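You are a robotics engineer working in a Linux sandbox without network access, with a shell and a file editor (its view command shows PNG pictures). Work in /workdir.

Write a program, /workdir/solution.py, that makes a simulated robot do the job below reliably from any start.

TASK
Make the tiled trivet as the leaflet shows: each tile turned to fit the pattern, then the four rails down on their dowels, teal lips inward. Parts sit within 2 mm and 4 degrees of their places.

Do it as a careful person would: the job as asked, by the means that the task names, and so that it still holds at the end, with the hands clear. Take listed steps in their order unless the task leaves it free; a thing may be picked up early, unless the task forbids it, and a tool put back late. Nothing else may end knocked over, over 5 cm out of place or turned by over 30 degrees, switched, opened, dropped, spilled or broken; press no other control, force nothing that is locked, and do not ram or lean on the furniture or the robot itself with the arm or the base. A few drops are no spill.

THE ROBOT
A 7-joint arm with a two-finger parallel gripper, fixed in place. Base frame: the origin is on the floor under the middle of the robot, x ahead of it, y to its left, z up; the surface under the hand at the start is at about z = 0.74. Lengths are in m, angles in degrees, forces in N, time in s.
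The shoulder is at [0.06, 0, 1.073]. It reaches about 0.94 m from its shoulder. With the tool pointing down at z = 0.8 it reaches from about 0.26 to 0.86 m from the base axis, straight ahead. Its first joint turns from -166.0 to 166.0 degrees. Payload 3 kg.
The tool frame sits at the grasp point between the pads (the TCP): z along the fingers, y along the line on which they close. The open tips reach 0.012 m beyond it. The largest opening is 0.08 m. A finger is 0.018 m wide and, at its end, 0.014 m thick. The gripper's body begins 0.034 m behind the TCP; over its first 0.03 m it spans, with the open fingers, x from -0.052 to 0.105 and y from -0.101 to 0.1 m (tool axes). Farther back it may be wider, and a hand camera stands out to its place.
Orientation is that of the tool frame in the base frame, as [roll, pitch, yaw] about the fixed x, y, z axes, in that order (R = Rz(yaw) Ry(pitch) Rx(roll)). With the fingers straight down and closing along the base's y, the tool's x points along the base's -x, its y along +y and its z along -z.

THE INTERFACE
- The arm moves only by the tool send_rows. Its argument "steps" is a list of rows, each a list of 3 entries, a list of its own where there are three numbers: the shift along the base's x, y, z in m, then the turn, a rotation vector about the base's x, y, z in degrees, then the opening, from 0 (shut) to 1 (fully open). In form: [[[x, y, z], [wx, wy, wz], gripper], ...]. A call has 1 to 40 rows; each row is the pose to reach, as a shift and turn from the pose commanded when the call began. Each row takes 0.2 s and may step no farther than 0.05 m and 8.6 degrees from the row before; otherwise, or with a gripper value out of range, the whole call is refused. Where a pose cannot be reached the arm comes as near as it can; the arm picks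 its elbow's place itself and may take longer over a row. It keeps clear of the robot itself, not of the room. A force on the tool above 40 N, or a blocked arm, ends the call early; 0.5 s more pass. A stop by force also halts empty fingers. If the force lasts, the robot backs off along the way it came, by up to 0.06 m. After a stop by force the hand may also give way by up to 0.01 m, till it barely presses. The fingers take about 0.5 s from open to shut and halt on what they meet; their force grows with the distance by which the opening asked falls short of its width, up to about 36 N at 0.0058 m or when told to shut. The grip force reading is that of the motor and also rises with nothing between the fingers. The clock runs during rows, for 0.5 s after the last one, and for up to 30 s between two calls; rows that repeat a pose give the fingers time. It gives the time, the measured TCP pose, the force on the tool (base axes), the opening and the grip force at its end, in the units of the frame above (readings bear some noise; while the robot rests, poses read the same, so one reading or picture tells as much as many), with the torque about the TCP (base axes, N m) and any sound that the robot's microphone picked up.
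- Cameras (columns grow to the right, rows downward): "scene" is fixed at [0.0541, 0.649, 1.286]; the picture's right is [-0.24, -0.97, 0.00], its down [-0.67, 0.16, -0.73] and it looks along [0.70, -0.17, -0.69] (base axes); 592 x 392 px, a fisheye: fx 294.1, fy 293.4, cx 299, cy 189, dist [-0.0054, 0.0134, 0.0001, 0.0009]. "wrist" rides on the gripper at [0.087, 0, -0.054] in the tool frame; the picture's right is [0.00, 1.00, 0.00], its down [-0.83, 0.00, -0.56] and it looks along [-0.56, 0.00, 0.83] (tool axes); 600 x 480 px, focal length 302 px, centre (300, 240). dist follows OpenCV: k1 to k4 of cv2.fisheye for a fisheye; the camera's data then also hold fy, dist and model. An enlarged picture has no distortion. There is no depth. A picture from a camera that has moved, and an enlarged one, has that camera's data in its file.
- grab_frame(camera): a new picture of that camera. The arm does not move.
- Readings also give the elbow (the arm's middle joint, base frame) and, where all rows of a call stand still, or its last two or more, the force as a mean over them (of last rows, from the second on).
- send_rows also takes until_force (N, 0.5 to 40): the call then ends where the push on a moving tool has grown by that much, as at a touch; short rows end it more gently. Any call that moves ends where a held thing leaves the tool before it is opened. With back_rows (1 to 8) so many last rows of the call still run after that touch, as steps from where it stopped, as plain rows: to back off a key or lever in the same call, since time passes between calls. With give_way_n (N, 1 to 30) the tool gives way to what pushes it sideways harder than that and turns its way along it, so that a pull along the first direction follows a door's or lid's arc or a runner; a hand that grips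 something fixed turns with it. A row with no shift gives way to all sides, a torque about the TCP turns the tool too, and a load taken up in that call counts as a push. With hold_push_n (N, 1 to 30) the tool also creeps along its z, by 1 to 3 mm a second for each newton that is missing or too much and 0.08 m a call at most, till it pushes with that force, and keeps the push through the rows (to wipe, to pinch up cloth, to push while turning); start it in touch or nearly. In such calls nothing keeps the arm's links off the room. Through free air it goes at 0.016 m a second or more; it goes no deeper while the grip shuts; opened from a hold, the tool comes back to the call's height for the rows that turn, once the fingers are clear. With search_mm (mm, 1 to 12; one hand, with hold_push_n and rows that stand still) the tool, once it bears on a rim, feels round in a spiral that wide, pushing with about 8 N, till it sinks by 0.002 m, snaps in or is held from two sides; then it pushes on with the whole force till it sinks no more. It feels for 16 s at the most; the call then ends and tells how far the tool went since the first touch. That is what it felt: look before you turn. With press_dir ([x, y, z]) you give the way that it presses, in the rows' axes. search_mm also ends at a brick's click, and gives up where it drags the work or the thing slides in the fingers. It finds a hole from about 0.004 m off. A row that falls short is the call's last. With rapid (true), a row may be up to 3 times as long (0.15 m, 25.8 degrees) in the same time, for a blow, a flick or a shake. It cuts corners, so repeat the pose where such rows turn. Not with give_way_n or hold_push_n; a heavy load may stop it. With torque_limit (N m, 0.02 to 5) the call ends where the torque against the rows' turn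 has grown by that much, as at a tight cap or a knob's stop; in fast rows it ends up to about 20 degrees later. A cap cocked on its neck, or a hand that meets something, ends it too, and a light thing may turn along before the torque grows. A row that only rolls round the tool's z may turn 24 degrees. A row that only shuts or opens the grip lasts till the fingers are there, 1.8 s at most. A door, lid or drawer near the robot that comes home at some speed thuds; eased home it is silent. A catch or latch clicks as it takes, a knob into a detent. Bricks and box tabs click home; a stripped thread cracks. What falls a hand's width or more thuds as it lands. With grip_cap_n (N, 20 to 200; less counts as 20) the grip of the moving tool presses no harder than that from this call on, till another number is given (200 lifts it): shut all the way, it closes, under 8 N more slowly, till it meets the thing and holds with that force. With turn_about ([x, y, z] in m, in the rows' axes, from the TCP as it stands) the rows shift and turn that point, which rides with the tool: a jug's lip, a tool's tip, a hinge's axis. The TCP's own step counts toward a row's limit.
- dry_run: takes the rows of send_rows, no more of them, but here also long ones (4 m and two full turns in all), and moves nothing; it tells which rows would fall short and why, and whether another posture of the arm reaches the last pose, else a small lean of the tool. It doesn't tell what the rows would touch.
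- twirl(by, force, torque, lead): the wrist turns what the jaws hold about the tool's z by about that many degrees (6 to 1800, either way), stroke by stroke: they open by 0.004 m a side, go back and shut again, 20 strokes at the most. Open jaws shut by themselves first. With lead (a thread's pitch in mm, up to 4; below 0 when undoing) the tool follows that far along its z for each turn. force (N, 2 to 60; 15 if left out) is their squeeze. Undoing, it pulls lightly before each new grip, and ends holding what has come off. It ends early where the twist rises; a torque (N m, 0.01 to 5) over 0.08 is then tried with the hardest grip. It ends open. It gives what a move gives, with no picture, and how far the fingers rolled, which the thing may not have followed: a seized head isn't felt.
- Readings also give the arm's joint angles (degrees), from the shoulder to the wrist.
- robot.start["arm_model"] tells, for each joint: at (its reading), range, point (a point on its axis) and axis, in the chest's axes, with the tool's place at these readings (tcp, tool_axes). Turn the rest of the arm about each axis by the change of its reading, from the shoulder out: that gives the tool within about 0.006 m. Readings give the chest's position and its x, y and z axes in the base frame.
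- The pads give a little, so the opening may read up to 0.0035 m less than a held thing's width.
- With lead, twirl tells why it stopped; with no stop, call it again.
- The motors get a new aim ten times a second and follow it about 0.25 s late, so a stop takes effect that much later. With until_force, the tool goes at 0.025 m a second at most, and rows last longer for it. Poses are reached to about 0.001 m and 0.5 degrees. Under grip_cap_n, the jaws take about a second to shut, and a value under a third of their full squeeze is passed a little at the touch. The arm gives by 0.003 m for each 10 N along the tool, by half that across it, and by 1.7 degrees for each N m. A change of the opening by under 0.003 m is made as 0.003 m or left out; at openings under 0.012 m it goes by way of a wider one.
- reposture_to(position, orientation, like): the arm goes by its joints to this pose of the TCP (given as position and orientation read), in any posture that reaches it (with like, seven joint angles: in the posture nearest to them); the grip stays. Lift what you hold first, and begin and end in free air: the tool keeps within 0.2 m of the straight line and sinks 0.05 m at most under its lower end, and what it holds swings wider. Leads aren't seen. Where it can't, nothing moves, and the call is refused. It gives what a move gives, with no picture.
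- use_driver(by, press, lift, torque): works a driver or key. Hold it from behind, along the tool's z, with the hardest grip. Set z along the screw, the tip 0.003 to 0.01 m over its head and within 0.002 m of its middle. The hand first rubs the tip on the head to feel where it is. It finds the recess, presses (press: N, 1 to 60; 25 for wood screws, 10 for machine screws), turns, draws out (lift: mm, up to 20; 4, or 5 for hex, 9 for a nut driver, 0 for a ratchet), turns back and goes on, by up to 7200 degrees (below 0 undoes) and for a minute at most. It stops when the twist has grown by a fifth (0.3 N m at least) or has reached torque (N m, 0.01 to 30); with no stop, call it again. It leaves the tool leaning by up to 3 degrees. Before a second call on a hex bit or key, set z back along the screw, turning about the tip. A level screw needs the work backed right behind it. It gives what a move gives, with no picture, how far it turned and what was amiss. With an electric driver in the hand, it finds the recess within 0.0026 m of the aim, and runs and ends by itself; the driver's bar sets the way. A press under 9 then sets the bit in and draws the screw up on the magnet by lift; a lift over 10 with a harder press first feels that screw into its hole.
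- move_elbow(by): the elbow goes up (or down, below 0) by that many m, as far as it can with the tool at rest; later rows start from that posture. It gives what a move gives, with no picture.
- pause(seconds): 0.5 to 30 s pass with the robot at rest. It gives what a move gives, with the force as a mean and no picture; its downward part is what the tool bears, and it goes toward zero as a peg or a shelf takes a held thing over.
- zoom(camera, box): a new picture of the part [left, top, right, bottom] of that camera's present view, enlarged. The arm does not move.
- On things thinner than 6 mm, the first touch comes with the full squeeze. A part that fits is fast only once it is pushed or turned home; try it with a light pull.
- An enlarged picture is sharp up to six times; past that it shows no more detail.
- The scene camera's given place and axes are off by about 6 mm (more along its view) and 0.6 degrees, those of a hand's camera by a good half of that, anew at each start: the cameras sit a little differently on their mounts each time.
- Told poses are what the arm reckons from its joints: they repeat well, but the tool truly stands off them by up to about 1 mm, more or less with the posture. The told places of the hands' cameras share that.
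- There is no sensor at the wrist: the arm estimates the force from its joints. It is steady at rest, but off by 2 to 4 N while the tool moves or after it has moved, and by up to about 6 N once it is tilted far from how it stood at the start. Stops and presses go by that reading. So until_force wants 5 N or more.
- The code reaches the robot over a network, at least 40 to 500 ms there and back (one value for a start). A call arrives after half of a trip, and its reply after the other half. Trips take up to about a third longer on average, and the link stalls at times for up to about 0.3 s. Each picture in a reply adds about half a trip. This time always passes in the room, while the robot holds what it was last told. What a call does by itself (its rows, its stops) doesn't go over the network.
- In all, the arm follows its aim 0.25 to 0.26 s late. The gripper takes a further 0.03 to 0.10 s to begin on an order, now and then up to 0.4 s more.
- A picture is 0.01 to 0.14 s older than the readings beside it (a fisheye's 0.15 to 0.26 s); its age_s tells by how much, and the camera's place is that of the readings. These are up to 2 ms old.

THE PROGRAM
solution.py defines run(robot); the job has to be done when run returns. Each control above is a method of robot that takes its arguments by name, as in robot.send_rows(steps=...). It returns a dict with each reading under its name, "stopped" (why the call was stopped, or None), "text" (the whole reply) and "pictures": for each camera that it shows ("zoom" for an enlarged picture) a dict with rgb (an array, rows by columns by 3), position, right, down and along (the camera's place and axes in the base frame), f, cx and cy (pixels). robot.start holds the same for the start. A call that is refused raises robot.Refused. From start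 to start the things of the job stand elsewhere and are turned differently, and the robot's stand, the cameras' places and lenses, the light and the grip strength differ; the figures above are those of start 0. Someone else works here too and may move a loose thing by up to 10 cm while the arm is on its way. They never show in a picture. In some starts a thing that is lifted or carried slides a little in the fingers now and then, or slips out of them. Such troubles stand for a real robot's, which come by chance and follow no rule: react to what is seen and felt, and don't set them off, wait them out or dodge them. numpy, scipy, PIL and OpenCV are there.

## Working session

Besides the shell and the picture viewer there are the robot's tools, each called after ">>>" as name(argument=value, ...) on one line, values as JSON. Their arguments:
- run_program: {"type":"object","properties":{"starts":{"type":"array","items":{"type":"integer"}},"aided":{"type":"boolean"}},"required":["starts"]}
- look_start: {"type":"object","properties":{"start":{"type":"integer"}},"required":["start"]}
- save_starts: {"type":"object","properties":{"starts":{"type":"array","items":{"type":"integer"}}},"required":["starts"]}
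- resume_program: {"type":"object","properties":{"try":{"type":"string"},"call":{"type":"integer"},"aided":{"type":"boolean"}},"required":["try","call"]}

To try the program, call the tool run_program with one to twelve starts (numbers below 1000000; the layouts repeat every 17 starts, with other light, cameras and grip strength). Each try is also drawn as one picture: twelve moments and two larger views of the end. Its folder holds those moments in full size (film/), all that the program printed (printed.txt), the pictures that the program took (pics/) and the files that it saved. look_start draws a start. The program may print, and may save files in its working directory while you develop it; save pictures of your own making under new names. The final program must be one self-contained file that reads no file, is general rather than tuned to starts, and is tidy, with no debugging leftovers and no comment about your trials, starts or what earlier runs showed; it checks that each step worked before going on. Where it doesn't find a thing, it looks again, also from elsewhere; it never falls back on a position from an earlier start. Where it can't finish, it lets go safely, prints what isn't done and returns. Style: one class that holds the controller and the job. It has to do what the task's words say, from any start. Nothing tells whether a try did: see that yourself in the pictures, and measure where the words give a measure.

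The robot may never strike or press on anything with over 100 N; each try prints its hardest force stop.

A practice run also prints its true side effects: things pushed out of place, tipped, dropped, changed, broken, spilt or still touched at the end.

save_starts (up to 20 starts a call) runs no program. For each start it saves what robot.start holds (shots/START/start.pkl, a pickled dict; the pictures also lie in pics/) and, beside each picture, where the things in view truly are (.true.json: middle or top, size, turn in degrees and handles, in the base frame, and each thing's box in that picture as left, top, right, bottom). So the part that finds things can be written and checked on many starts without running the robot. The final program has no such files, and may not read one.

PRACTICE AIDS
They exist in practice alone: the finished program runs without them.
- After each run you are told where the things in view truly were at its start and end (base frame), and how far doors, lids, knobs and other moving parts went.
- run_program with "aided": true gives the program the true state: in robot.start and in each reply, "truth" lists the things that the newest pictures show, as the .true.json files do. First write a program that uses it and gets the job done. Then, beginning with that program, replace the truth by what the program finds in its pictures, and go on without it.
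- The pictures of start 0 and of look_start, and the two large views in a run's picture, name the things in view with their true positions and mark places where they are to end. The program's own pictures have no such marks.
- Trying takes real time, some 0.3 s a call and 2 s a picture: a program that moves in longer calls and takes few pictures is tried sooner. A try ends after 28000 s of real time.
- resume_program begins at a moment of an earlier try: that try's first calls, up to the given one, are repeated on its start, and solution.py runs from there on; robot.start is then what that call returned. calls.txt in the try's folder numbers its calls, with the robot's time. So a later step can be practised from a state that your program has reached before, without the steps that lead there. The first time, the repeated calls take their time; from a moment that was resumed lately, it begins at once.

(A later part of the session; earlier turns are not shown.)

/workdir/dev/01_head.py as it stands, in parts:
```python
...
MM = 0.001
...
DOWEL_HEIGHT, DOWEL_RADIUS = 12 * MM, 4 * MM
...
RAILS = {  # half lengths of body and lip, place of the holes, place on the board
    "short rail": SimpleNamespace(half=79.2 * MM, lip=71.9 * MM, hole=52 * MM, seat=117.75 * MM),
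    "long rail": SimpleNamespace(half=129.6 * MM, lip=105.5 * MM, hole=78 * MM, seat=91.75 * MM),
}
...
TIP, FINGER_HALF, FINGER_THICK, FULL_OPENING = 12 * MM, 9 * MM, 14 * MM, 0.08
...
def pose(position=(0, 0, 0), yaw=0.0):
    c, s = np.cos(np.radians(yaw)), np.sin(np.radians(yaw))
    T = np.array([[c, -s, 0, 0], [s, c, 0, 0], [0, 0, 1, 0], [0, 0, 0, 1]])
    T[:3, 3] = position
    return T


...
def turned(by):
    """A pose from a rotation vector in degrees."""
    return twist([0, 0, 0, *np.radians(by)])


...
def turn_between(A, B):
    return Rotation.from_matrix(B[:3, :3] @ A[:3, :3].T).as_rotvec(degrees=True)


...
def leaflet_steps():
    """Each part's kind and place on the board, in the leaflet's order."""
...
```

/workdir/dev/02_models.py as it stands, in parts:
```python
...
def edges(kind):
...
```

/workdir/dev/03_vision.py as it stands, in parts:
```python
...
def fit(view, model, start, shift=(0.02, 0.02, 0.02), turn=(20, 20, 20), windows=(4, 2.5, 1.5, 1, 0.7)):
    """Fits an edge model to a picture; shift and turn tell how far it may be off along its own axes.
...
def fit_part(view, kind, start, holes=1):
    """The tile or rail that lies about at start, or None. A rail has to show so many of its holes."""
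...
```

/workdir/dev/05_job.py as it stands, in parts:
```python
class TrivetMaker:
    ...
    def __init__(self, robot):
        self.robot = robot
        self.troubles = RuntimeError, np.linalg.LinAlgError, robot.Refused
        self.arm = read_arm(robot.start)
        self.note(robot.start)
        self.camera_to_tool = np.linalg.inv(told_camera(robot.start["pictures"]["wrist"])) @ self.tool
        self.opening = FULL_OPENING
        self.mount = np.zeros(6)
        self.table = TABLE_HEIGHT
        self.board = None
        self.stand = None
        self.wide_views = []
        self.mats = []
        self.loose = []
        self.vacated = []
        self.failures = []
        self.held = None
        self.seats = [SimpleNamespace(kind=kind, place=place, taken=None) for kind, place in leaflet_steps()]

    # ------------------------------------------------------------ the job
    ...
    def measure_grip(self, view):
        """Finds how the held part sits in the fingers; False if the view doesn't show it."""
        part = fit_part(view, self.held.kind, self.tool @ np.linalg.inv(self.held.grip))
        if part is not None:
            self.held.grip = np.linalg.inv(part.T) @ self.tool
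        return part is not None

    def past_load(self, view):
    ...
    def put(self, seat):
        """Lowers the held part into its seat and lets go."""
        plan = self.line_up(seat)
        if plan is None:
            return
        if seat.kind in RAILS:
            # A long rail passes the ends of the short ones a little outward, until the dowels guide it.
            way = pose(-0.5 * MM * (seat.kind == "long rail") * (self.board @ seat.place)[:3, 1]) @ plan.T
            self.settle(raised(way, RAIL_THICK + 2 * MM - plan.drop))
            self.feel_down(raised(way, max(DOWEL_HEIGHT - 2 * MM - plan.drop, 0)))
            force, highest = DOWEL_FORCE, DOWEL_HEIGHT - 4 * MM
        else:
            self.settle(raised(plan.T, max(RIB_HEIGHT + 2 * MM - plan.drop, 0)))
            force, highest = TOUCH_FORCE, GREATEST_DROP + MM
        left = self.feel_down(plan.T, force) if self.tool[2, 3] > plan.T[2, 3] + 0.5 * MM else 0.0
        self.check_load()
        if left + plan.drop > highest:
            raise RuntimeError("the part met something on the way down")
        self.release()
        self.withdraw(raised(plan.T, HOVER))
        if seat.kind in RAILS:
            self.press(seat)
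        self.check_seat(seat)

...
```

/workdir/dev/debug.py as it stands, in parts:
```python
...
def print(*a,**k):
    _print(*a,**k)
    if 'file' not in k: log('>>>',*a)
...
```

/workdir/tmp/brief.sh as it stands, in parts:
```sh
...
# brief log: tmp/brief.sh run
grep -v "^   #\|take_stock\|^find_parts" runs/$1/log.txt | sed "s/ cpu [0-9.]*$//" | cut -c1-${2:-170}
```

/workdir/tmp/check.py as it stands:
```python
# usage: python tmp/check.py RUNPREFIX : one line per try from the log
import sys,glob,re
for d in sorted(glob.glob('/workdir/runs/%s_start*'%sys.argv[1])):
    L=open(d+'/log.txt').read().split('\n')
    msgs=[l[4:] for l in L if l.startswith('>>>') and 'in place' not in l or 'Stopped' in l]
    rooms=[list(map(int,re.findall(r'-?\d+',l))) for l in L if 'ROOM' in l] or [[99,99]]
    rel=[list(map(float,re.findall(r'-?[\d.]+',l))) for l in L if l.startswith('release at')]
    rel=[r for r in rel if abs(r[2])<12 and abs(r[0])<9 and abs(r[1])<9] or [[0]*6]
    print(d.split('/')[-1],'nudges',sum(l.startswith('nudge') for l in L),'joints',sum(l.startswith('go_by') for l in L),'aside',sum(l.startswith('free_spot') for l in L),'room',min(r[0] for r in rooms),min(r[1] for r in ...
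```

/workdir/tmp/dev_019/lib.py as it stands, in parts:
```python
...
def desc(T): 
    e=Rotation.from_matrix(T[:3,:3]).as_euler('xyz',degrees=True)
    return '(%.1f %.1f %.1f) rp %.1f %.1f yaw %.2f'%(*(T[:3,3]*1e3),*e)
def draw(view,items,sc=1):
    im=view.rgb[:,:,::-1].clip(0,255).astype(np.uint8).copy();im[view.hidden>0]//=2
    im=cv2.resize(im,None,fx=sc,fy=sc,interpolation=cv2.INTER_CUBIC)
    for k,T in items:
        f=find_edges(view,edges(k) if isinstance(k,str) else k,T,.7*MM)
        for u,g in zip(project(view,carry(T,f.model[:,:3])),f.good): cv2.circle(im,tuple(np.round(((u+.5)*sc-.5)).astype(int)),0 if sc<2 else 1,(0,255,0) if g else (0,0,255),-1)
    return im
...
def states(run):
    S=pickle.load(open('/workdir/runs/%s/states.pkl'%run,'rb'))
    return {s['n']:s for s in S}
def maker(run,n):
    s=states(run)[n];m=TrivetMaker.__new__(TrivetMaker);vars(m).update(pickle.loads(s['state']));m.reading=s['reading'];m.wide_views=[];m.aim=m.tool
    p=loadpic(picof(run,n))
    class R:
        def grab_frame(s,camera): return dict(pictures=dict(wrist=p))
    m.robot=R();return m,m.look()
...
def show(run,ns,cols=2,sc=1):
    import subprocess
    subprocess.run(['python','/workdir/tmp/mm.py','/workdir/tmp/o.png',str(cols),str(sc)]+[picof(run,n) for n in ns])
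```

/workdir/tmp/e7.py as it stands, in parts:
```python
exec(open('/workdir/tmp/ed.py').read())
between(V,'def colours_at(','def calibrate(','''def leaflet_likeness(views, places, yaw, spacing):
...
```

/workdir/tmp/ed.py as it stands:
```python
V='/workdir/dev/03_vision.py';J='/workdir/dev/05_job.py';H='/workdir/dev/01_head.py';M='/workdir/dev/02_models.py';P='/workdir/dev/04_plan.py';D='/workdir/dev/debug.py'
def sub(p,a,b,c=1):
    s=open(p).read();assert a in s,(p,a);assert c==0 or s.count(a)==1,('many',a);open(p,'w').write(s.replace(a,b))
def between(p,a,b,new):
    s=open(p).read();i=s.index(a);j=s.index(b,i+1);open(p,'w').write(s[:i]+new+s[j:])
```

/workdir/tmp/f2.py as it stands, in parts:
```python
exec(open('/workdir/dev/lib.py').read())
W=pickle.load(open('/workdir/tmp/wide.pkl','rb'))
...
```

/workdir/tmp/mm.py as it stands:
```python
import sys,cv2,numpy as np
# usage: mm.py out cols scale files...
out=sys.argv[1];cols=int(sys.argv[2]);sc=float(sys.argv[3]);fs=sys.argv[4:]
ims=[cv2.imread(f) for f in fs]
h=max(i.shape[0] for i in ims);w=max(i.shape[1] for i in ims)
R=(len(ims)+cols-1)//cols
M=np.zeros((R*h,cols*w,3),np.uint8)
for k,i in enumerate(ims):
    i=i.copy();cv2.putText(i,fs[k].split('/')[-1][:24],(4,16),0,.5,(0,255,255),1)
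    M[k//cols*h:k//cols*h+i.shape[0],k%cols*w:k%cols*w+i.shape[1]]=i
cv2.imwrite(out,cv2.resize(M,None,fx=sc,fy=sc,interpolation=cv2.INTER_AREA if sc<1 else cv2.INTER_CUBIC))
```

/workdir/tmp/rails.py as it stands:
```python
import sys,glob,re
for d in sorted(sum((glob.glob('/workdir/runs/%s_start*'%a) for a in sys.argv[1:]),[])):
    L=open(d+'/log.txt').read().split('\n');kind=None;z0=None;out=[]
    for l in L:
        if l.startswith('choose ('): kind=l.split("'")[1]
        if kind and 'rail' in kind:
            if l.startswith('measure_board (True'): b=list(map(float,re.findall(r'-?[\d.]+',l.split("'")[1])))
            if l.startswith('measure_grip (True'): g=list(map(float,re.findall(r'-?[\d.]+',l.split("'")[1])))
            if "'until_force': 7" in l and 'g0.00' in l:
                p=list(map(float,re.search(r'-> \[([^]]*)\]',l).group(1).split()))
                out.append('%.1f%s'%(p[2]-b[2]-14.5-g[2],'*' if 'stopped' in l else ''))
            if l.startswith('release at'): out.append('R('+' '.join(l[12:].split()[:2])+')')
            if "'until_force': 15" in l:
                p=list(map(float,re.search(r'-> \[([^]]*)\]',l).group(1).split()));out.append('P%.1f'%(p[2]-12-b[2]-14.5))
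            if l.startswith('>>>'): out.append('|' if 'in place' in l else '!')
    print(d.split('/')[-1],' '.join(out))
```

>>> run_program(starts=[72,73,77,80])

```text
start 72: the program ran to its end; ended at 616 s after 353 calls; force stops 0; side effects: none; picture: runs/026_start72/film.png
truly, at the start (base frame, m): blue tile middle [0.61, 0.154, 0.753], turned 119.0 degrees; green tile middle [0.639, 0.349, 0.754], turned 45.0 degrees; green tile middle [0.592, 0.405, 0.754], turned -88.0 degrees; blue tile middle [0.529, 0.349, 0.754], turned -136.0 degrees; green tile middle [0.748, 0.525, 0.745], turned -97.0 degrees; yellow tile middle [0.639, 0.239, 0.754], turned 43.0 degrees; yellow tile middle [0.734, 0.269, 0.752], turned 3.0 degrees; green tile middle [0.72, 0.405, 0.754], turned -151.0 degrees; blue tile middle [0.584, 0.294, 0.754], turned 138.0 degrees; green tile middle [0.474, 0.294, 0.754], turned 133.0 degrees; green tile middle [0.639, 0.46, 0.754], turned -132.0 degrees; blue tile middle [0.529, 0.239, 0.754], turned -133.0 degrees; long rail middle [0.274, 0.697, 0.756], turned -137.0 degrees; long rail middle [0.192, 0.785, 0.756], turned -137.0 degrees; short rail middle [0.233, 0.741, 0.756], turned -137.0 degrees; short rail middle [0.152, 0.829, 0.756], turned -137.0 degrees
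truly, at the end (base frame, m): blue tile middle [0.455, 0.679, 0.765], turned -135.0 degrees; green tile middle [0.529, 0.532, 0.765], turned 45.0 degrees; green tile middle [0.455, 0.532, 0.765], turned -45.0 degrees; blue tile middle [0.492, 0.495, 0.765], turned 45.0 degrees; green tile middle [0.492, 0.642, 0.765], turned 135.0 degrees; yellow tile middle [0.492, 0.569, 0.765], turned 45.0 degrees; yellow tile middle [0.456, 0.605, 0.765], turned -135.0 degrees; green tile middle [0.418, 0.642, 0.765], turned -134.0 degrees; blue tile middle [0.381, 0.605, 0.765], turned -45.0 degrees; green tile middle [0.418, 0.568, 0.765], turned -45.0 degrees; green tile middle [0.529, 0.606, 0.765], turned 135.0 degrees; blue tile middle [0.566, 0.568, 0.765], turned 135.0 degrees; long rail middle [0.411, 0.525, 0.767], turned -45.0 degrees; long rail middle [0.536, 0.65, 0.767], turned 135.0 degrees; short rail middle [0.393, 0.668, 0.767], turned -135.0 degrees; short rail middle [0.555, 0.506, 0.767], turned 45.0 degrees
yellow tile: in place
yellow tile: in place
green tile: in place
green tile: in place
green tile: in place
green tile: in place
green tile: in place
green tile: in place
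blue tile: in place
blue tile: in place
blue tile: in place
blue tile: a blue tile is no longer where it was
blue tile: in place
short rail: in place
short rail: the part in the fingers or the board can't be made out
short rail: the part in the fingers or the board can't be made out
short rail: the part in the fingers or the board can't be made out
short rail: in place
long rail: in place
long rail: in place
The trivet is made.

start 73: the program ran to its end; ended at 561 s after 314 calls; force stops 0; side effects: none; picture: runs/026_start73/film.png
truly, at the start (base frame, m): blue tile middle [0.493, -0.358, 0.754], turned -1.0 degrees; green tile middle [0.653, -0.288, 0.754], turned -3.0 degrees; green tile middle [0.65, -0.187, 0.754], turned -132.0 degrees; blue tile middle [0.579, -0.206, 0.754], turned 177.0 degrees; green tile middle [0.877, -0.218, 0.745], turned 128.0 degrees; yellow tile middle [0.571, -0.362, 0.754], turned -5.0 degrees; yellow tile middle [0.649, -0.365, 0.754], turned 85.0 degrees; green tile middle [0.731, -0.291, 0.754], turned -5.0 degrees; blue tile middle [0.575, -0.284, 0.754], turned 90.0 degrees; green tile middle [0.501, -0.202, 0.754], turned 85.0 degrees; green tile middle [0.735, -0.214, 0.754], turned 180.0 degrees; blue tile middle [0.497, -0.28, 0.754], turned 179.0 degrees; long rail middle [0.598, 0.224, 0.756], turned 6.0 degrees; long rail middle [0.621, 0.355, 0.756], turned 177.0 degrees; short rail middle [0.617, 0.295, 0.756], turned 177.0 degrees; short rail middle [0.625, 0.414, 0.756], turned 177.0 degrees
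truly, at the end (base frame, m): blue tile middle [0.752, 0.107, 0.765], turned -180.0 degrees; green tile middle [0.7, -0.048, 0.765], turned 0.0 degrees; green tile middle [0.648, 0.056, 0.765], turned -90.0 degrees; blue tile middle [0.648, 0.108, 0.765], turned -90.0 degrees; green tile middle [0.752, 0.055, 0.765], turned 90.0 degrees; yellow tile middle [0.7, 0.004, 0.765], turned 0.0 degrees; yellow tile middle [0.7, 0.056, 0.765], turned 180.0 degrees; green tile middle [0.648, 0.004, 0.765], turned -90.0 degrees; blue tile middle [0.648, -0.048, 0.765], turned 0.0 degrees; green tile middle [0.752, 0.004, 0.765], turned 90.0 degrees; green tile middle [0.7, 0.108, 0.765], turned -180.0 degrees; blue tile middle [0.752, -0.048, 0.765], turned 90.0 degrees; long rail middle [0.789, 0.03, 0.767], turned 90.0 degrees; long rail middle [0.612, 0.03, 0.767], turned -90.0 degrees; short rail middle [0.7, 0.144, 0.767], turned 180.0 degrees; short rail middle [0.7, -0.085, 0.767], turned 0.0 degrees
yellow tile: in place
yellow tile: in place
green tile: in place
green tile: in place
green tile: in place
green tile: in place
green tile: in place
green tile: in place
blue tile: in place
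blue tile: in place
blue tile: in place
blue tile: in place
short rail: in place
short rail: the short rail slipped out of the fingers
short rail: in place
long rail: the long rail slipped out of the fingers
long rail: in place
long rail: in place
The trivet is made.

start 77: the program ran to its end; ended at 877 s after 408 calls; force stops 0; side effects: none; picture: runs/026_start77/film.png
truly, at the start (base frame, m): blue tile middle [0.705, 0.074, 0.754], turned -44.0 degrees; green tile middle [0.73, 0.247, 0.754], turned -136.0 degrees; green tile middle [0.69, 0.299, 0.754], turned -138.0 degrees; blue tile middle [0.635, 0.243, 0.754], turned -136.0 degrees; green tile middle [0.907, 0.215, 0.751], turned 95.0 degrees; yellow tile middle [0.775, 0.116, 0.754], turned -62.0 degrees; yellow tile middle [0.8, 0.188, 0.754], turned 133.0 degrees; green tile middle [0.8, 0.299, 0.754], turned 43.0 degrees; blue tile middle [0.69, 0.188, 0.754], turned 138.0 degrees; green tile middle [0.58, 0.188, 0.754], turned 133.0 degrees; green tile middle [0.745, 0.354, 0.754], turned -132.0 degrees; blue tile middle [0.635, 0.133, 0.754], turned -133.0 degrees; long rail middle [0.41, 0.581, 0.756], turned -132.0 degrees; long rail middle [0.321, 0.662, 0.756], turned -132.0 degrees; short rail middle [0.408, 0.665, 0.756], turned 47.0 degrees; short rail middle [0.277, 0.702, 0.756], turned -132.0 degrees
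truly, at the end (base frame, m): blue tile middle [0.561, 0.572, 0.765], turned -135.0 degrees; green tile middle [0.524, 0.536, 0.765], turned -135.0 degrees; green tile middle [0.598, 0.536, 0.765], turned 135.0 degrees; blue tile middle [0.488, 0.499, 0.765], turned -45.0 degrees; green tile middle [0.635, 0.499, 0.765], turned 135.0 degrees; yellow tile middle [0.598, 0.462, 0.765], turned 45.0 degrees; yellow tile middle [0.561, 0.499, 0.765], turned -135.0 degrees; green tile middle [0.525, 0.463, 0.765], turned -45.0 degrees; blue tile middle [0.598, 0.389, 0.765], turned 45.0 degrees; green tile middle [0.562, 0.426, 0.765], turned -45.0 degrees; green tile middle [0.635, 0.426, 0.765], turned 45.0 degrees; blue tile middle [0.672, 0.463, 0.765], turned 135.0 degrees; long rail middle [0.642, 0.544, 0.767], turned 135.0 degrees; long rail middle [0.517, 0.419, 0.767], turned -45.0 degrees; short rail middle [0.661, 0.4, 0.767], turned 45.0 degrees; short rail middle [0.499, 0.562, 0.767], turned -135.0 degrees
yellow tile: in place
yellow tile: in place
green tile: the green tile slipped out of the fingers
green tile: in place
green tile: the green tile slipped out of the fingers
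green tile: in place
green tile: the green tile slipped out of the fingers
green tile: the green tile slipped out of the fingers
green tile: in place
green tile: in place
green tile: in place
green tile: none is to be seen
green tile: in place
blue tile: the fingers didn't close squarely on a blue tile
blue tile: in place
blue tile: a blue tile is no longer where it was
blue tile: in place
blue tile: in place
blue tile: in place
short rail: in place
short rail: in place
long rail: the part met something on the way down
long rail: the part met something on the way down
long rail: in place
long rail: the part met something on the way down
long rail: in place
The trivet is made.

start 80: the program ran to its end; ended at 498 s after 300 calls; force stops 0; side effects: none; picture: runs/026_start80/film.png
truly, at the start (base frame, m): blue tile middle [0.495, -0.461, 0.754], turned -68.0 degrees; green tile middle [0.649, -0.355, 0.754], turned 0.0 degrees; green tile middle [0.649, -0.277, 0.754], turned 177.0 degrees; blue tile middle [0.571, -0.277, 0.754], turned 179.0 degrees; green tile middle [0.783, -0.436, 0.75], turned 65.0 degrees; yellow tile middle [0.571, -0.433, 0.754], turned -2.0 degrees; yellow tile middle [0.649, -0.433, 0.754], turned 88.0 degrees; green tile middle [0.727, -0.355, 0.754], turned -2.0 degrees; blue tile middle [0.571, -0.355, 0.754], turned 93.0 degrees; green tile middle [0.493, -0.277, 0.754], turned 88.0 degrees; green tile middle [0.727, -0.277, 0.754], turned -177.0 degrees; blue tile middle [0.493, -0.355, 0.754], turned -178.0 degrees; long rail middle [0.64, 0.133, 0.756], turned 173.0 degrees; long rail middle [0.654, 0.253, 0.756], turned 173.0 degrees; short rail middle [0.647, 0.193, 0.756], turned 173.0 degrees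; short rail middle [0.634, 0.319, 0.756], turned 158.0 degrees
truly, at the end (base frame, m): blue tile middle [0.752, 0.008, 0.765], turned 180.0 degrees; green tile middle [0.7, 0.007, 0.765], turned -180.0 degrees; green tile middle [0.648, -0.044, 0.765], turned -90.0 degrees; blue tile middle [0.648, -0.148, 0.765], turned 0.0 degrees; green tile middle [0.752, -0.044, 0.765], turned 90.0 degrees; yellow tile middle [0.7, -0.044, 0.765], turned 180.0 degrees; yellow tile middle [0.7, -0.096, 0.765], turned 0.0 degrees; green tile middle [0.7, -0.148, 0.765], turned 0.0 degrees; blue tile middle [0.648, 0.007, 0.765], turned -90.0 degrees; green tile middle [0.752, -0.096, 0.765], turned 90.0 degrees; green tile middle [0.648, -0.097, 0.765], turned -90.0 degrees; blue tile middle [0.752, -0.149, 0.765], turned 90.0 degrees; long rail middle [0.788, -0.07, 0.767], turned 90.0 degrees; long rail middle [0.612, -0.07, 0.767], turned -90.0 degrees; short rail middle [0.7, 0.044, 0.767], turned -180.0 degrees; short rail middle [0.7, -0.185, 0.767], turned 0.0 degrees
yellow tile: in place
yellow tile: in place
green tile: in place
green tile: in place
green tile: in place
green tile: in place
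green tile: in place
green tile: in place
blue tile: in place
blue tile: in place
blue tile: in place
blue tile: in place
short rail: in place
short rail: in place
long rail: in place
long rail: in place
The trivet is made.
```

```bash
cd /workdir; python tmp/check.py 026 | cut -c1-70; python tmp/rails.py 026; n=$(grep -n "made out" runs/026_start72/log.txt | head -1 | cut -d: -f1); sed -n "$((n-44)),$((n+1))p" runs/026_start72/log.txt | grep -v "boardfit" | sed "s/ cpu [0-9.]*$//; s/ q\[[^]]*\]//" | cut -c1-150
```

```text
026_start72 nudges 0 joints 2 aside 4 room 9 257 maxoff 0.9  ['blue ti
026_start73 nudges 1 joints 0 aside 0 room 99 99 maxoff 0.6  ['short r
026_start77 nudges 0 joints 4 aside 0 room 19 16 maxoff 0.8  ['green t
026_start80 nudges 0 joints 4 aside 0 room 76 17 maxoff 0.6  ['The tri
026_start72 10.5 R(-0.5 -0.8) P0.3 | ! ! ! -18.1 R(10.1 -124.2) 10.0 R(-0.0 -0.5) P-0.1 | 10.9 R(-0.0 -0.3) P0.5 | 10.3 R(0.5 0.9) P9.4 | !
026_start73 9.9 R(-0.1 -0.4) P-0.5 | ! 9.9 R(-0.2 -0.0) P-1.0 | ! 10.0 R(-0.0 -0.1) P0.6 | 10.5 R(-0.1 -0.6) P7.8 | !
026_start77 10.5 R(-0.3 -0.8) P-0.2 | 9.3 R(0.3 -0.1) P-0.3 | 14.1* ! 14.2* ! 9.3 R(-0.5 -0.4) P0.2 | 10.5 ! 9.7 R(0.2 0.3) P1.3 | !
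026_start80 10.1 R(0.0 0.0) P0.2 | 10.6 R(-0.4 -0.6) P-0.1 | 10.2 R(0.1 -0.1) P0.7 | 10.5 R(-0.4 0.2) P-0.1 | !
   #247 t451 send_rows n5 d[ 0.3 -0.1 -6.3] w[ 0. -0. -0.] g0.00 {'until_force': 7} -> [391.8 667.6 792.2] F[1.5, 0.3, 0.2] w0.0298  
   #248 t453 send_rows n6 d[ 0.1 -0.1 -7.8] w[-0.  -0.  -0.1] g0.00 {'until_force': 12} -> [391.7 668.2 783.6] F[-0.7, 0.6, -0.2] w0.0298  
release at (-0.5 -0.8 1.9 | -0.2 0.0 -0.12)
   #249 t454 send_rows n1 d[0. 0. 0.] w[0 0 0] g0.47  -> [392.6 667.2 783.7] F[1.3, -1.1, -0.9] w0.0378  
   #250 t456 send_rows n3 d[-0.3 -0.1 38.4] w[-0.1 -0.1  0.1] g0.47  -> [392.5 667.2 822.6] F[0.3, 0.4, -0.3] w0.0378  
   #251 t457 send_rows n3 d[ -2.2   3.4 -24. ] w[ 0.   0.1 -0.1] g0.00  -> [390.  670.2 798.2] F[1.0, 0.0, 0.8] w0.0000  
   #252 t460 send_rows n11 d[  0.    0.2 -18.9] w[0.  0.1 0. ] g0.00 {'until_force': 15} -> [390.6 671.3 786.7] F[1.4, -3.3, 11.8] w0.0000  
   #253 t461 send_rows n3 d[ 0.  0. 38.] w[0. 0. 0.] g0.00  -> [390.  670.2 816.9] F[0.1, 0.2, -1.4] w0.0000  
   #254 t462 send_rows n1 d[0. 0. 0.] w[0 0 0] g0.50  -> [390.  670.2 817. ] F[0.0, 0.2, -1.4] w0.0401  
press None
   #255 grab_frame
measure_board (True, '(472.6 587.2 759.9 | 0.0 0.0 134.82)')
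sits_well (np.True_, '(0.3 -0.5 0.1 | 0.4 0.0 0.16)')
sits_well (np.True_, '(0.3 -0.5 0.1 | 0.4 0.0 0.16)')
>>> short rail: in place
choose ('short rail', '(148.3 831.1 764.0 | 0.0 0.0 -137.27)', 'grip', '(25.0 3.4 7.7 | y180 s10)', 'cost 4.3 q [90. 74. -7. 46. -0. 53. 45.]')
   #256 t465 send_rows n9 d[-257.6  141.6   -7.6] w[ 6.7 -7.5 -2.1] g0.48  -> [131.6 812.  810.2] F[-0.1, 0.4, 0.5] w0.0401  
   #257 grab_frame
take_stock (3, 1)
   #258 t468 send_rows n3 d[  0.6   0.3 -27.3] w[0.1 0.  0.2] g0.48  -> [132.9 813.  782.9] F[0.0, -0.3, -0.5] w0.0401  
   #259 t471 send_rows n8 d[ -0.2  -0.4 -12.1] w[0.  0.  0.1] g0.48 {'until_force': 7} -> [133.1 812.7 770.8] F[0.3, 0.5, 0.0] w0.0401  
   #260 t472 send_rows n1 d[0. 0. 0.] w[0 0 0] g0.00  -> [133.1 812.7 770.9] F[0.3, 0.6, 0.2] w0.0298  
take ('(148.5 831.7 762.9 | 0.0 0.0 -137.22)', 'grip', '(24.2 3.4 8.0 | -179.9 9.9 -0.18)')
   #261 t478 send_rows n28 d[ 382.7 -253.2   83.8] w[ -0.   -0.  160.2] g0.00  -> [515.9 559.2 854.6] F[0.8, -0.4, -0.8] w0.0298  
   #262 t480 send_rows n7 d[ 54.5 -36.1 -50. ] w[-0.   0.  21.9] g0.00  -> [569.8 523.1 804.4] F[2.3, 0.6, -2.5] w0.0298  
   #263 grab_frame
measure_grip (False, '(24.2 3.4 8.0 | -179.9 9.9 -0.18)')
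measure_board (True, '(473.3 587.9 760.4 | 0.0 0.0 134.84)')
   #264 t483 send_rows n7 d[ 0.  -0.  10.2] w[ -0.   0. -35.] g0.00  -> [569.9 522.8 814. ] F[0.7, 0.6, -2.3] w0.0298  
   #265 grab_frame
measure_grip (False, '(24.2 3.4 8.0 | -179.9 9.9 -0.18)')
measure_board (True, '(473.3 587.6 760.2 | 0.0 0.0 134.90)')
   #266 t486 send_rows n9 d[-0.   0.3 24.2] w[  9.3 -18.2  34.4] g0.00  -> [570.4 523.1 838.8] F[0.6, 0.6, -1.0] w0.0298  
   #267 grab_frame
measure_grip (False, '(24.2 3.4 8.0 | -179.9 9.9 -0.18)')
measure_board (True, '(473.6 588.0 760.5 | 0.0 0.0 134.84)')
>>> short rail: the part in the fingers or the board can't be made out
   #268 t487 send_rows n4 d[  0.8   0.8 -34.3] w[-14.   14.2   0.1] g0.00  -> [571.1 523.8 804.2] F[1.2, -0.3, -0.9] w0.0298  
```

```bash
cd /workdir && cat > tmp/f1.py <<'EOF'
exec(open('/workdir/dev/lib.py').read())
run='026_start72'
ims=[]
for n in (263,267):
    m,v=maker(run,n);T=m.tool@np.linalg.inv(m.held.grip);kind=m.held.kind
    seen = fit(v, edges(kind), T, (0.02, 0.02, 0.003), (1,1,10), (5, 3.5, 2.5))
    seen = fit(v, edges(kind), seen.T, turn=(4, 10, 10),windows=(3, 2, 1.5, 1, 0.7))
    rims = [seen.close[np.linalg.norm(seen.samples - (side * RAILS[kind].hole, 0), axis=1) < 6 * MM] for side in (-1, 1)]
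    print(n,seen.score,seen.share,[(len(r),r.mean() if len(r) else 0) for r in rims],desc(np.linalg.inv(seen.T)@m.tool))
    ims.append(draw(v,[(kind,seen.T)],1.5))
cv2.imwrite('/workdir/tmp/o.png',np.hstack(ims))
EOF
python tmp/f1.py; for r in 026_start72 026_start73; do grep -n -B12 -A12 "release at" runs/$r/log.txt | tail -25 | grep -v "boardfit\|take_stock" | sed "s/ cpu [0-9.]*$//; s/ q\[[^]]*\]//" | cut -c1-170 | tail -14; done
```

```text
263 0.5454545454545454 0.8423423423423423 [(34, np.float64(0.35294117647058826)), (34, np.float64(0.8235294117647058))] (25.3 4.0 7.6) rp 179.3 11.0 yaw -0.48
267 0.517948717948718 0.8783783783783784 [(34, np.float64(0.29411764705882354)), (34, np.float64(0.7941176470588235))] (25.0 4.0 7.4) rp 179.6 11.2 yaw -0.41
693-   #334 t587 send_rows n2 d[0.6 0.  0.4] w[-0.  -0.3  0. ] g0.00  -> [516.1 666.  798.1] F[0.5, -0.2, -0.7] w0.0300  
694-   #335 t588 send_rows n5 d[ 0.3 -0.1 -6.4] w[ 0.  -0.1  0. ] g0.00 {'until_force': 7} -> [516.3 665.6 792.6] F[-0.8, 0.1, 0.2] w0.0300  
695-   #336 t590 send_rows n5 d[-0.1 -0.2 -6.4] w[ 0.   0.2 -0. ] g0.00 {'until_force': 12} -> [516.4 666.2 789. ] F[-2.1, 0.8, 4.9] w0.0300  
696:release at (0.5 0.9 7.0 | -5.9 -0.1 0.15)
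697-   #337 t591 send_rows n1 d[0. 0. 0.] w[0 0 0] g0.47  -> [516.3 666.1 788.9] F[0.4, -0.8, -0.1] w0.0382  
698-   #338 t593 send_rows n3 d[ 0.  -0.7 34.9] w[-0.  -0.2 -0.1] g0.47  -> [516.6 664.8 820.3] F[0.3, 0.9, -0.2] w0.0382  
699-   #339 t596 send_rows n13 d[ 27.2  -9.3 -20.7] w[-7.  -9.6 74.5] g0.00  -> [544.  655.6 800.1] F[0.1, 0.8, 0.7] w0.0000  
700-   #340 t598 send_rows n11 d[ -0.1  -0.1 -19.3] w[-0.1 -0.  -0. ] g0.00 {'until_force': 15} -> [544.2 655.9 795.6] F[0.3, -0.1, -0.3] w0.0000 stopped in row 7: the fo
701-   #341 t599 send_rows n3 d[ 0.  0. 38.] w[0. 0. 0.] g0.00  -> [544.1 655.8 834.3] F[-0.2, 0.3, -0.8] w0.0000  
702-   #342 t600 send_rows n1 d[0. 0. 0.] w[0 0 0] g0.50  -> [544.1 655.8 834.5] F[-0.2, 0.3, -0.7] w0.0401  
703-press None
704-   #343 grab_frame
707-measure_board (True, '(472.6 588.1 759.7 | 0.0 0.0 134.84)')
708-sits_well (np.True_, '(-0.1 -0.4 -0.0 | -0.3 -0.0 0.07)')
608-   #297 t537 send_rows n2 d[ 0.3 -0.5 -0.1] w[-0.2 -0.   0.1] g0.00  -> [788.2  28.4 798.3] F[-1.2, -0.8, -0.1] w0.0302  
609-   #298 t539 send_rows n5 d[-0.   0.1 -6.5] w[ 0.1  0.  -0.1] g0.00 {'until_force': 7} -> [788.1  28.9 792.3] F[-0.4, -0.8, 2.6] w0.0301  
610-   #299 t541 send_rows n6 d[-0.5 -0.2 -7.8] w[-0.  0. -0.] g0.00 {'until_force': 12} -> [788.2  28.5 789.2] F[-0.8, -0.9, 10.7] w0.0301  
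611:release at (-0.1 -0.6 7.4 | -0.3 0.0 0.08)
612-   #300 t542 send_rows n1 d[0. 0. 0.] w[0 0 0] g0.48  -> [787.8  28.5 789.2] F[0.2, -0.8, 2.4] w0.0382  
613-   #301 t543 send_rows n3 d[-0.4  0.1 33.1] w[-0.   0.2 -0.1] g0.48  -> [787.1  28.6 817.5] F[0.6, -0.1, -0.2] w0.0382  
614-   #302 t545 send_rows n3 d[  3.7  -0.  -19. ] w[-0.2 -1.  -0. ] g0.00  -> [790.7  28.8 797.8] F[-0.6, 0.1, 1.7] w0.0000  
615-   #303 t547 send_rows n11 d[  0.1  -0.1 -18.7] w[-0.  0.  0.] g0.00 {'until_force': 15} -> [790.9  28.8 794.3] F[0.4, 0.6, 0.2] w0.0000 stopped in row 8: the force o
616-   #304 t548 send_rows n3 d[ 0.  0. 38.] w[0. 0. 0.] g0.00  -> [790.9  29.2 831.9] F[0.5, -0.7, 0.1] w0.0000  
617-   #305 t550 send_rows n1 d[0. 0. 0.] w[0 0 0] g0.50  -> [790.8  29.2 832.4] F[0.8, -0.2, 0.4] w0.0400  
618-press None
619-   #306 grab_frame
622-measure_board (True, '(699.3 28.0 760.0 | 0.0 0.0 90.15)')
623-sits_well (np.True_, '(0.5 -0.5 -0.1 | -0.5 0.1 0.22)')
```

View /workdir/tmp/o.png

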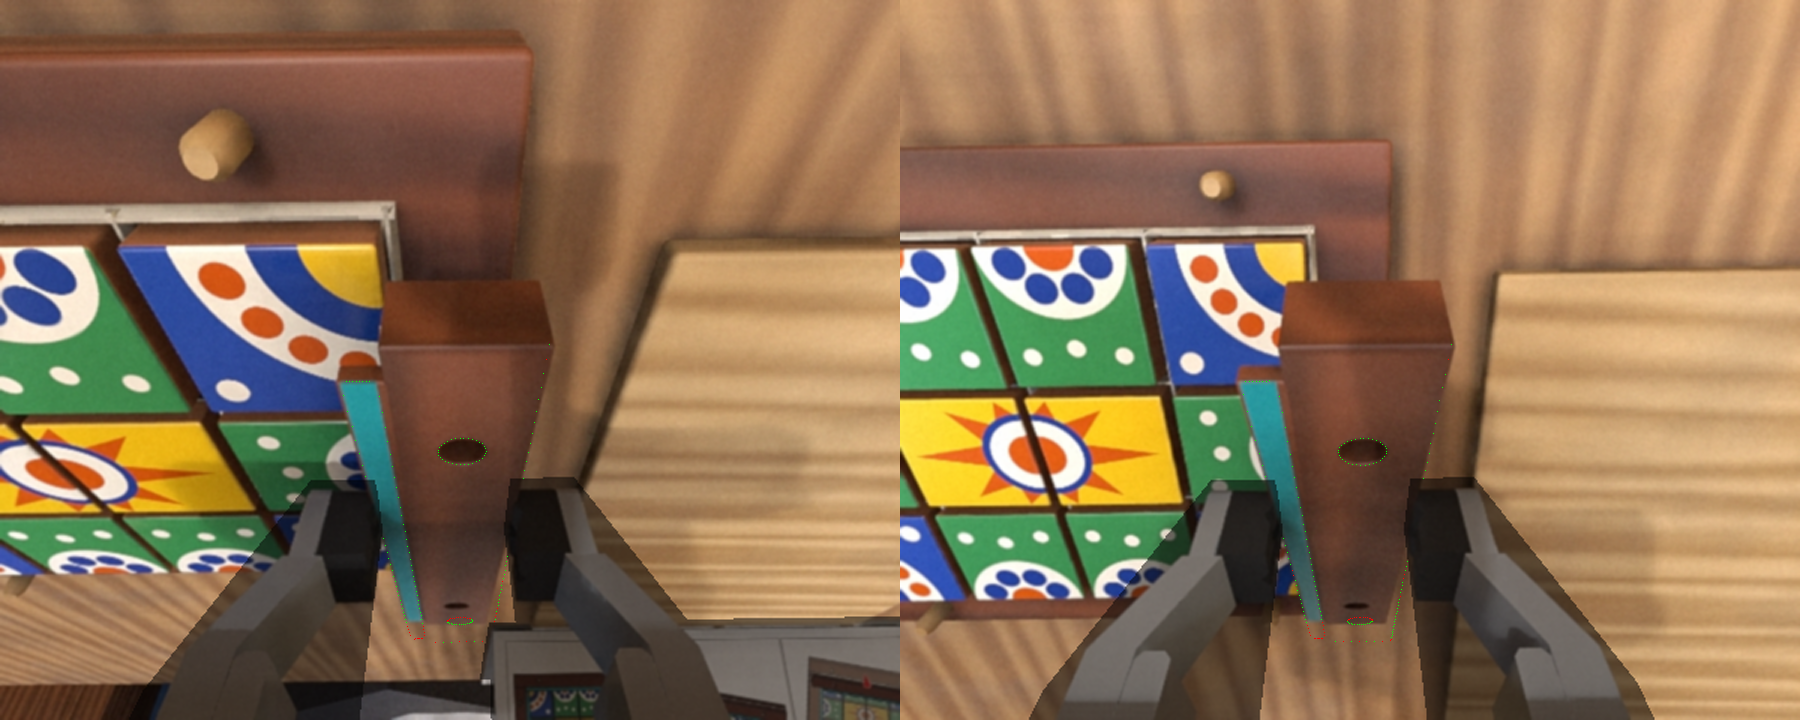

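```bash
cd /workdir && cat > tmp/e1.py <<'EOF'
exec(open('/workdir/tmp/ed.py').read())
sub(J,'''        part = fit_part(view, self.held.kind, self.tool @ np.linalg.inv(self.held.grip))
        if part is not None:
            self.held.grip = np.linalg.inv(part.T) @ self.tool
        return part is not None
''','''        pads, fits = pose((0, 0, TIP - 3 * MM)), []
        for slide, pivot in product((0, 6 * MM, -6 * MM), (0, 5, -5, 11, -11)):
            slip = pads @ pose((slide, 0, 0)) @ turned((0, pivot, 0)) @ np.linalg.inv(pads)
            if not any(part.score > 0.85 for part in fits):
                fits += filter(None, [fit_part(view, self.held.kind, self.tool @ slip @ np.linalg.inv(self.held.grip))])
        if fits:
            self.held.grip = np.linalg.inv(max(fits, key=lambda part: part.score).T) @ self.tool
        return bool(fits)
''')
sub(J,'''        self.seats = [SimpleNamespace(kind=kind, place=place, taken=None) for kind, place in leaflet_steps()]
''','''        self.seats = [SimpleNamespace(kind=kind, place=place, taken=None, berth=0.5 * MM * (kind == "long rail"))
                      for kind, place in leaflet_steps()]
''')
sub(J,'''            way = pose(-0.5 * MM * (seat.kind == "long rail") * (self.board @ seat.place)[:3, 1]) @ plan.T
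''','''            way = pose(-seat.berth * (self.board @ seat.place)[:3, 1]) @ plan.T
''')
sub(J,'''        if left + plan.drop > highest:
''','''        if left + plan.drop > highest:
            if seat.kind == "long rail":
                on_short_rail = left + plan.drop > DOWEL_HEIGHT + MM
                seat.berth = np.clip(seat.berth + (0.5 if on_short_rail else -0.3) * MM, 0, 1.5 * MM)
''')
EOF
python tmp/e1.py; cat > tmp/f1.py <<'EOF'
exec(open('/workdir/dev/lib.py').read())
import re
for n in (263,265,267):
    m,v=maker('026_start72',n);t=time.time();print(m.measure_grip(v),desc(m.held.grip),time.time()-t)
# all held views of the last runs: old against new
for run in ('026_start72','026_start73','026_start77','026_start80','024_start62','024_start64'):
    S=states(run);out=[]
    for n in S:
        st=pickle.loads(S[n]['state'])
        if st['held'] is None: continue
        m,v=maker(run,n);old=fit_part(v,m.held.kind,m.tool@np.linalg.inv(m.held.grip));ok=m.measure_grip(v)
        new=m.tool@np.linalg.inv(m.held.grip)
        if old is None or old.score<=.85: out.append('%d %s %s->%s'%(n,m.held.kind[:2],old and '%.2f'%old.score,ok and ('%.1fmm %.1fd'%(np.linalg.norm((old.T-new)[:3,3])*1e3,np.linalg.norm(turn_between(old.T,new))) if old else 'ok')))
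    print(run,out)
EOF
python tmp/f1.py; for k in "none is to" "squarely"; do n=$(grep -n "$k" runs/026_start77/log.txt | head -1 | cut -d: -f1); sed -n "$((n-8)),$((n+8))p" runs/026_start77/log.txt | grep -v "boardfit" | sed "s/ cpu [0-9.]*$//; s/ q\[[^]]*\]//" | cut -c1-150; echo; done
```

```text
True (25.1 3.4 8.8) rp -179.2 13.6 yaw 0.49 0.08852982521057129
True (25.0 3.5 8.7) rp -179.4 13.7 yaw 0.49 0.09112548828125
True (25.1 3.4 8.7) rp -179.2 13.6 yaw 0.49 0.07434678077697754
026_start72 ['263 sh None->ok', '265 sh None->ok', '267 sh None->ok', '269 sh None->ok', '271 sh None->ok', '273 sh None->ok', '275 sh None->ok', '277 sh None->ok', '279 sh None->ok', '281 sh None->ok']
026_start73 []
026_start77 []
026_start80 []
024_start62 []
024_start64 []
   #200 t470 send_rows n1 d[0. 0. 0.] w[0 0 0] g0.69  -> [621.5 485.6 781.1] F[0.2, 0.5, -2.2] w0.0551  
   #201 t471 send_rows n3 d[ 0.  -0.1 37.6] w[ 0.1  0.1 -0.2] g0.69  -> [621.6 486.1 818.2] F[0.2, -0.6, -1.8] w0.0551  
   #202 grab_frame
measure_board (True, '(579.5 480.5 760.3 | 0.0 0.0 135.08)')
sits_well (np.True_, '(-0.2 -0.4 0.9 | -0.5 -1.8 0.08)')
sits_well (np.True_, '(-0.2 -0.4 0.9 | -0.5 -1.8 0.08)')
>>> green tile: in place
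>>> green tile: none is to be seen
   #203 t474 send_rows n5 d[ 21.2  18.  151.5] w[-14.2  15.5  -3.9] g0.00  -> [642.1 503.8 969.9] F[2.3, 0.1, -1.3] w0.0000  
   #204 grab_frame
measure_board (True, '(579.8 481.1 760.6 | 0.0 0.0 135.10)')
take_stock (8, 6)
   #205 t480 send_rows n14 d[ -2.5 -39.    0. ] w[ -0.   -0.2 -90.2] g0.00  -> [640.1 465.4 969.7] F[1.0, 0.1, -1.8] w0.0000  
   #206 grab_frame

choose ('blue tile', '(634.7 243.2 759.8 | 0.0 0.0 44.61)', 'grip', '(-16.0 0.0 7.3 | y-0 s0)', 'cost 3.2 q [ 22.  39.  -0. 112.   0.  29. -22.]')
   #221 t516 send_rows n9 d[  25.2 -304.8  -16.2] w[ 0.  -0.1 -0.4] g0.70  -> [624.  231.6 805.3] F[1.0, -0.7, -1.7] w0.0547  
   #222 grab_frame
take_stock (8, 3)
   #223 t522 send_rows n3 d[  0.4   0.3 -26.4] w[-0.1 -0.1 -0.3] g0.70  -> [624.  231.5 778.6] F[1.3, -0.7, -0.8] w0.0547  
   #224 t524 send_rows n7 d[  0.    0.3 -11.8] w[-0.  -0.   0.1] g0.70 {'until_force': 7} -> [624.4 231.9 766.8] F[0.3, -0.5, -0.3] w0.0547  
   #225 t526 send_rows n1 d[0. 0. 0.] w[0 0 0] g0.00  -> [624.4 231.9 766.9] F[0.3, -0.4, -0.3] w0.0000  
   #226 t527 send_rows n1 d[0. 0. 0.] w[0 0 0] g0.80  -> [624.4 231.9 766.9] F[0.2, -0.4, -0.3] w0.0642  
>>> blue tile: the fingers didn't close squarely on a blue tile
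   #227 t529 send_rows n3 d[ 0.  -0.  27.7] w[ 0.  0. -0.] g0.80  -> [624.2 231.7 794.5] F[0.5, -0.5, -1.7] w0.0642  
choose ('blue tile', '(690.3 188.2 759.7 | 0.0 0.0 -42.21)', 'grip', '(0.0 16.0 7.3 | y90 s0)', 'cost 3.2 q [ 17.  47.  -0.  96.   0.  37. -30.]')
   #228 t536 send_rows n6 d[ 76.8 -31.8  10.5] w[-0.1 -0.   3.7] g0.70  -> [700.7 200.4 805.3] F[-0.9, -0.1, -0.4] w0.0562  
   #229 grab_frame
take_stock (9, 3)
   #230 t542 send_rows n3 d[  0.6  -0.4 -26.2] w[-0.  -0.1 -0. ] g0.70  -> [701.1 199.7 778.8] F[0.3, 0.1, 0.4] w0.0562  
   #231 t544 send_rows n7 d[  0.1   0.1 -11.9] w[ 0.  -0.1 -0.1] g0.70 {'until_force': 7} -> [701.6 200.  767.3] F[0.3, 0.6, -0.1] w0.0562  
   #232 t546 send_rows n1 d[0. 0. 0.] w[0 0 0] g0.00  -> [701.5 199.6 767.2] F[0.7, 0.6, -0.5] w0.0467  
```

```bash
cd /workdir && grep "take_stock\|^>>>\|^choose" runs/026_start77/log.txt | sed "s/ cpu [0-9.]*$//" | cut -c1-64 | awk '/take_stock/{printf "%s%s ",$2,$3;next}{print}' | head -46; n=$(grep -n "none is to" runs/026_start77/log.txt | head -1 | cut -d: -f1); sed -n "$((n+8)),$((n+22))p" runs/026_start77/log.txt | grep -v "boardfit" | sed "s/ cpu [0-9.]*$//; s/ q\[[^]]*\]//" | cut -c1-150
```

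```text
(0,0) (12,12) (16,16) (16,4) (16,9) choose ('yellow tile', '(764.6 117.6 769.3 | 0.0 0.0 28.89)', 'g
(16,5) (15,0) >>> yellow tile: in place
choose ('yellow tile', '(800.1 188.9 759.2 | 0.0 0.0 -137.14)', 
(15,3) (14,0) >>> yellow tile: in place
choose ('green tile', '(730.4 246.6 759.8 | 0.0 0.0 134.37)', 'g
(14,5) >>> green tile: the green tile slipped out of the fingers
(14,2) choose ('green tile', '(551.1 497.8 780.6 | 0.0 0.0 135.59)', 'g
(14,2) (13,1) >>> green tile: in place
choose ('green tile', '(742.7 353.0 760.4 | 0.0 0.0 137.93)', 'g
(13,3) >>> green tile: the green tile slipped out of the fingers
(13,7) choose ('green tile', '(745.3 354.0 759.6 | 0.0 0.0 102.35)', 'g
(13,3) (12,0) >>> green tile: in place
choose ('green tile', '(690.4 298.5 760.1 | 0.0 0.0 132.26)', 'g
(12,3) >>> green tile: the green tile slipped out of the fingers
(11,5) (11,7) (11,3) (11,5) (11,7) (11,11) (11,4) choose ('green tile', '(579.8 188.4 761.6 | 0.0 0.0 43.35)', 'gr
(11,3) >>> green tile: the green tile slipped out of the fingers
(11,7) (11,6) (11,6) (11,6) (11,7) (11,11) (11,5) choose ('green tile', '(568.3 392.0 775.6 | 0.0 0.0 -105.84)', '
(11,1) (10,0) >>> green tile: in place
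choose ('green tile', '(800.3 298.8 759.7 | 0.0 0.0 -47.24)', 'g
(10,2) (9,0) >>> green tile: in place
choose ('green tile', '(906.9 214.4 756.6 | 7.4 6.5 5.60)', 'gri
(9,1) (8,0) >>> green tile: in place
>>> green tile: none is to be seen
(8,6) (9,3) choose ('green tile', '(654.9 345.2 762.2 | -1.3 -29.0 138.11)',
(9,1) (8,0) >>> green tile: in place
choose ('blue tile', '(634.7 243.2 759.8 | 0.0 0.0 44.61)', 'gri
(8,3) >>> blue tile: the fingers didn't close squarely on a blue tile
choose ('blue tile', '(690.3 188.2 759.7 | 0.0 0.0 -42.21)', 'gr
(9,3) (8,0) >>> blue tile: in place
choose ('blue tile', '(635.5 243.2 759.7 | 0.0 0.0 44.27)', 'gri
(8,1) (8,1) (8,2) >>> blue tile: a blue tile is no longer where it was
choose ('blue tile', '(608.7 190.7 759.8 | 0.0 0.0 47.49)', 'gri
(7,2) (6,0) >>> blue tile: in place
choose ('blue tile', '(635.6 132.9 759.6 | 0.0 0.0 47.22)', 'gri
(6,2) (5,0) >>> blue tile: in place
choose ('blue tile', '(705.1 73.7 759.5 | 0.0 0.0 135.85)', 'gri
(5,1) (4,0) >>> blue tile: in place
choose ('short rail', '(273.3 704.3 762.7 | -1.0 4.6 -135.36)', 
(4,1) (3,1) >>> short rail: in place
choose ('short rail', '(409.7 662.4 763.1 | 0.0 0.0 46.84)', 'gr
(3,2) (2,0) >>> short rail: in place
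choose ('long rail', '(318.7 663.7 764.4 | 0.0 0.0 -132.54)', 'g
(2,1) (1,0) >>> long rail: the part met something on the way down
(1,0) >>> long rail: the part met something on the way down
(1,0) >>> long rail: in place
choose ('long rail', '(406.7 582.5 764.1 | 0.0 0.0 -132.50)', 'g
measure_board (True, '(579.7 480.6 760.8 | 0.0 0.0 135.07)')
take_stock (9, 3)
choose ('green tile', '(654.9 345.2 762.2 | -1.3 -29.0 138.11)', 'grip', '(7.0 0.0 7.3 | y-0 s0)', 'cost 2.8 q [   1.   60.   31.   81.    0.   56. -1
   #207 t486 send_rows n8 d[  12.9 -118.  -159.6] w[32.4 29.8  6.6] g0.70  -> [653.2 346.2 810.1] F[0.6, 0.4, -1.8] w0.0559  
   #208 grab_frame
take_stock (9, 1)
   #209 t489 send_rows n4 d[  8.6  -7.6 -31.2] w[-0.  -0.2  0.2] g0.70  -> [661.6 339.4 778.6] F[1.0, 0.8, -0.3] w0.0559  
   #210 t491 send_rows n7 d[ -4.2   3.7 -10.3] w[ 0.  -0.1  0.1] g0.70 {'until_force': 7} -> [657.7 342.9 768.8] F[0.2, -0.1, -2.0] w0.0559  
   #211 t493 send_rows n1 d[0. 0. 0.] w[0 0 0] g0.00  -> [657.7 342.8 768.9] F[0.3, -0.2, -1.9] w0.0467  
take ('(654.8 345.3 762.1 | -1.5 -28.7 138.25)', 'grip', '(-0.1 -0.3 7.8 | -180.0 0.1 179.78)')
   #212 t499 send_rows n21 d[-59.4 192.7  31.5] w[-32.1   0.7 -90.7] g0.00  -> [598.  534.9 799.7] F[0.7, 0.4, -1.7] w0.0467  
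   #213 grab_frame
measure_grip (True, '(0.4 0.3 8.1 | 179.9 0.1 179.79)')
```

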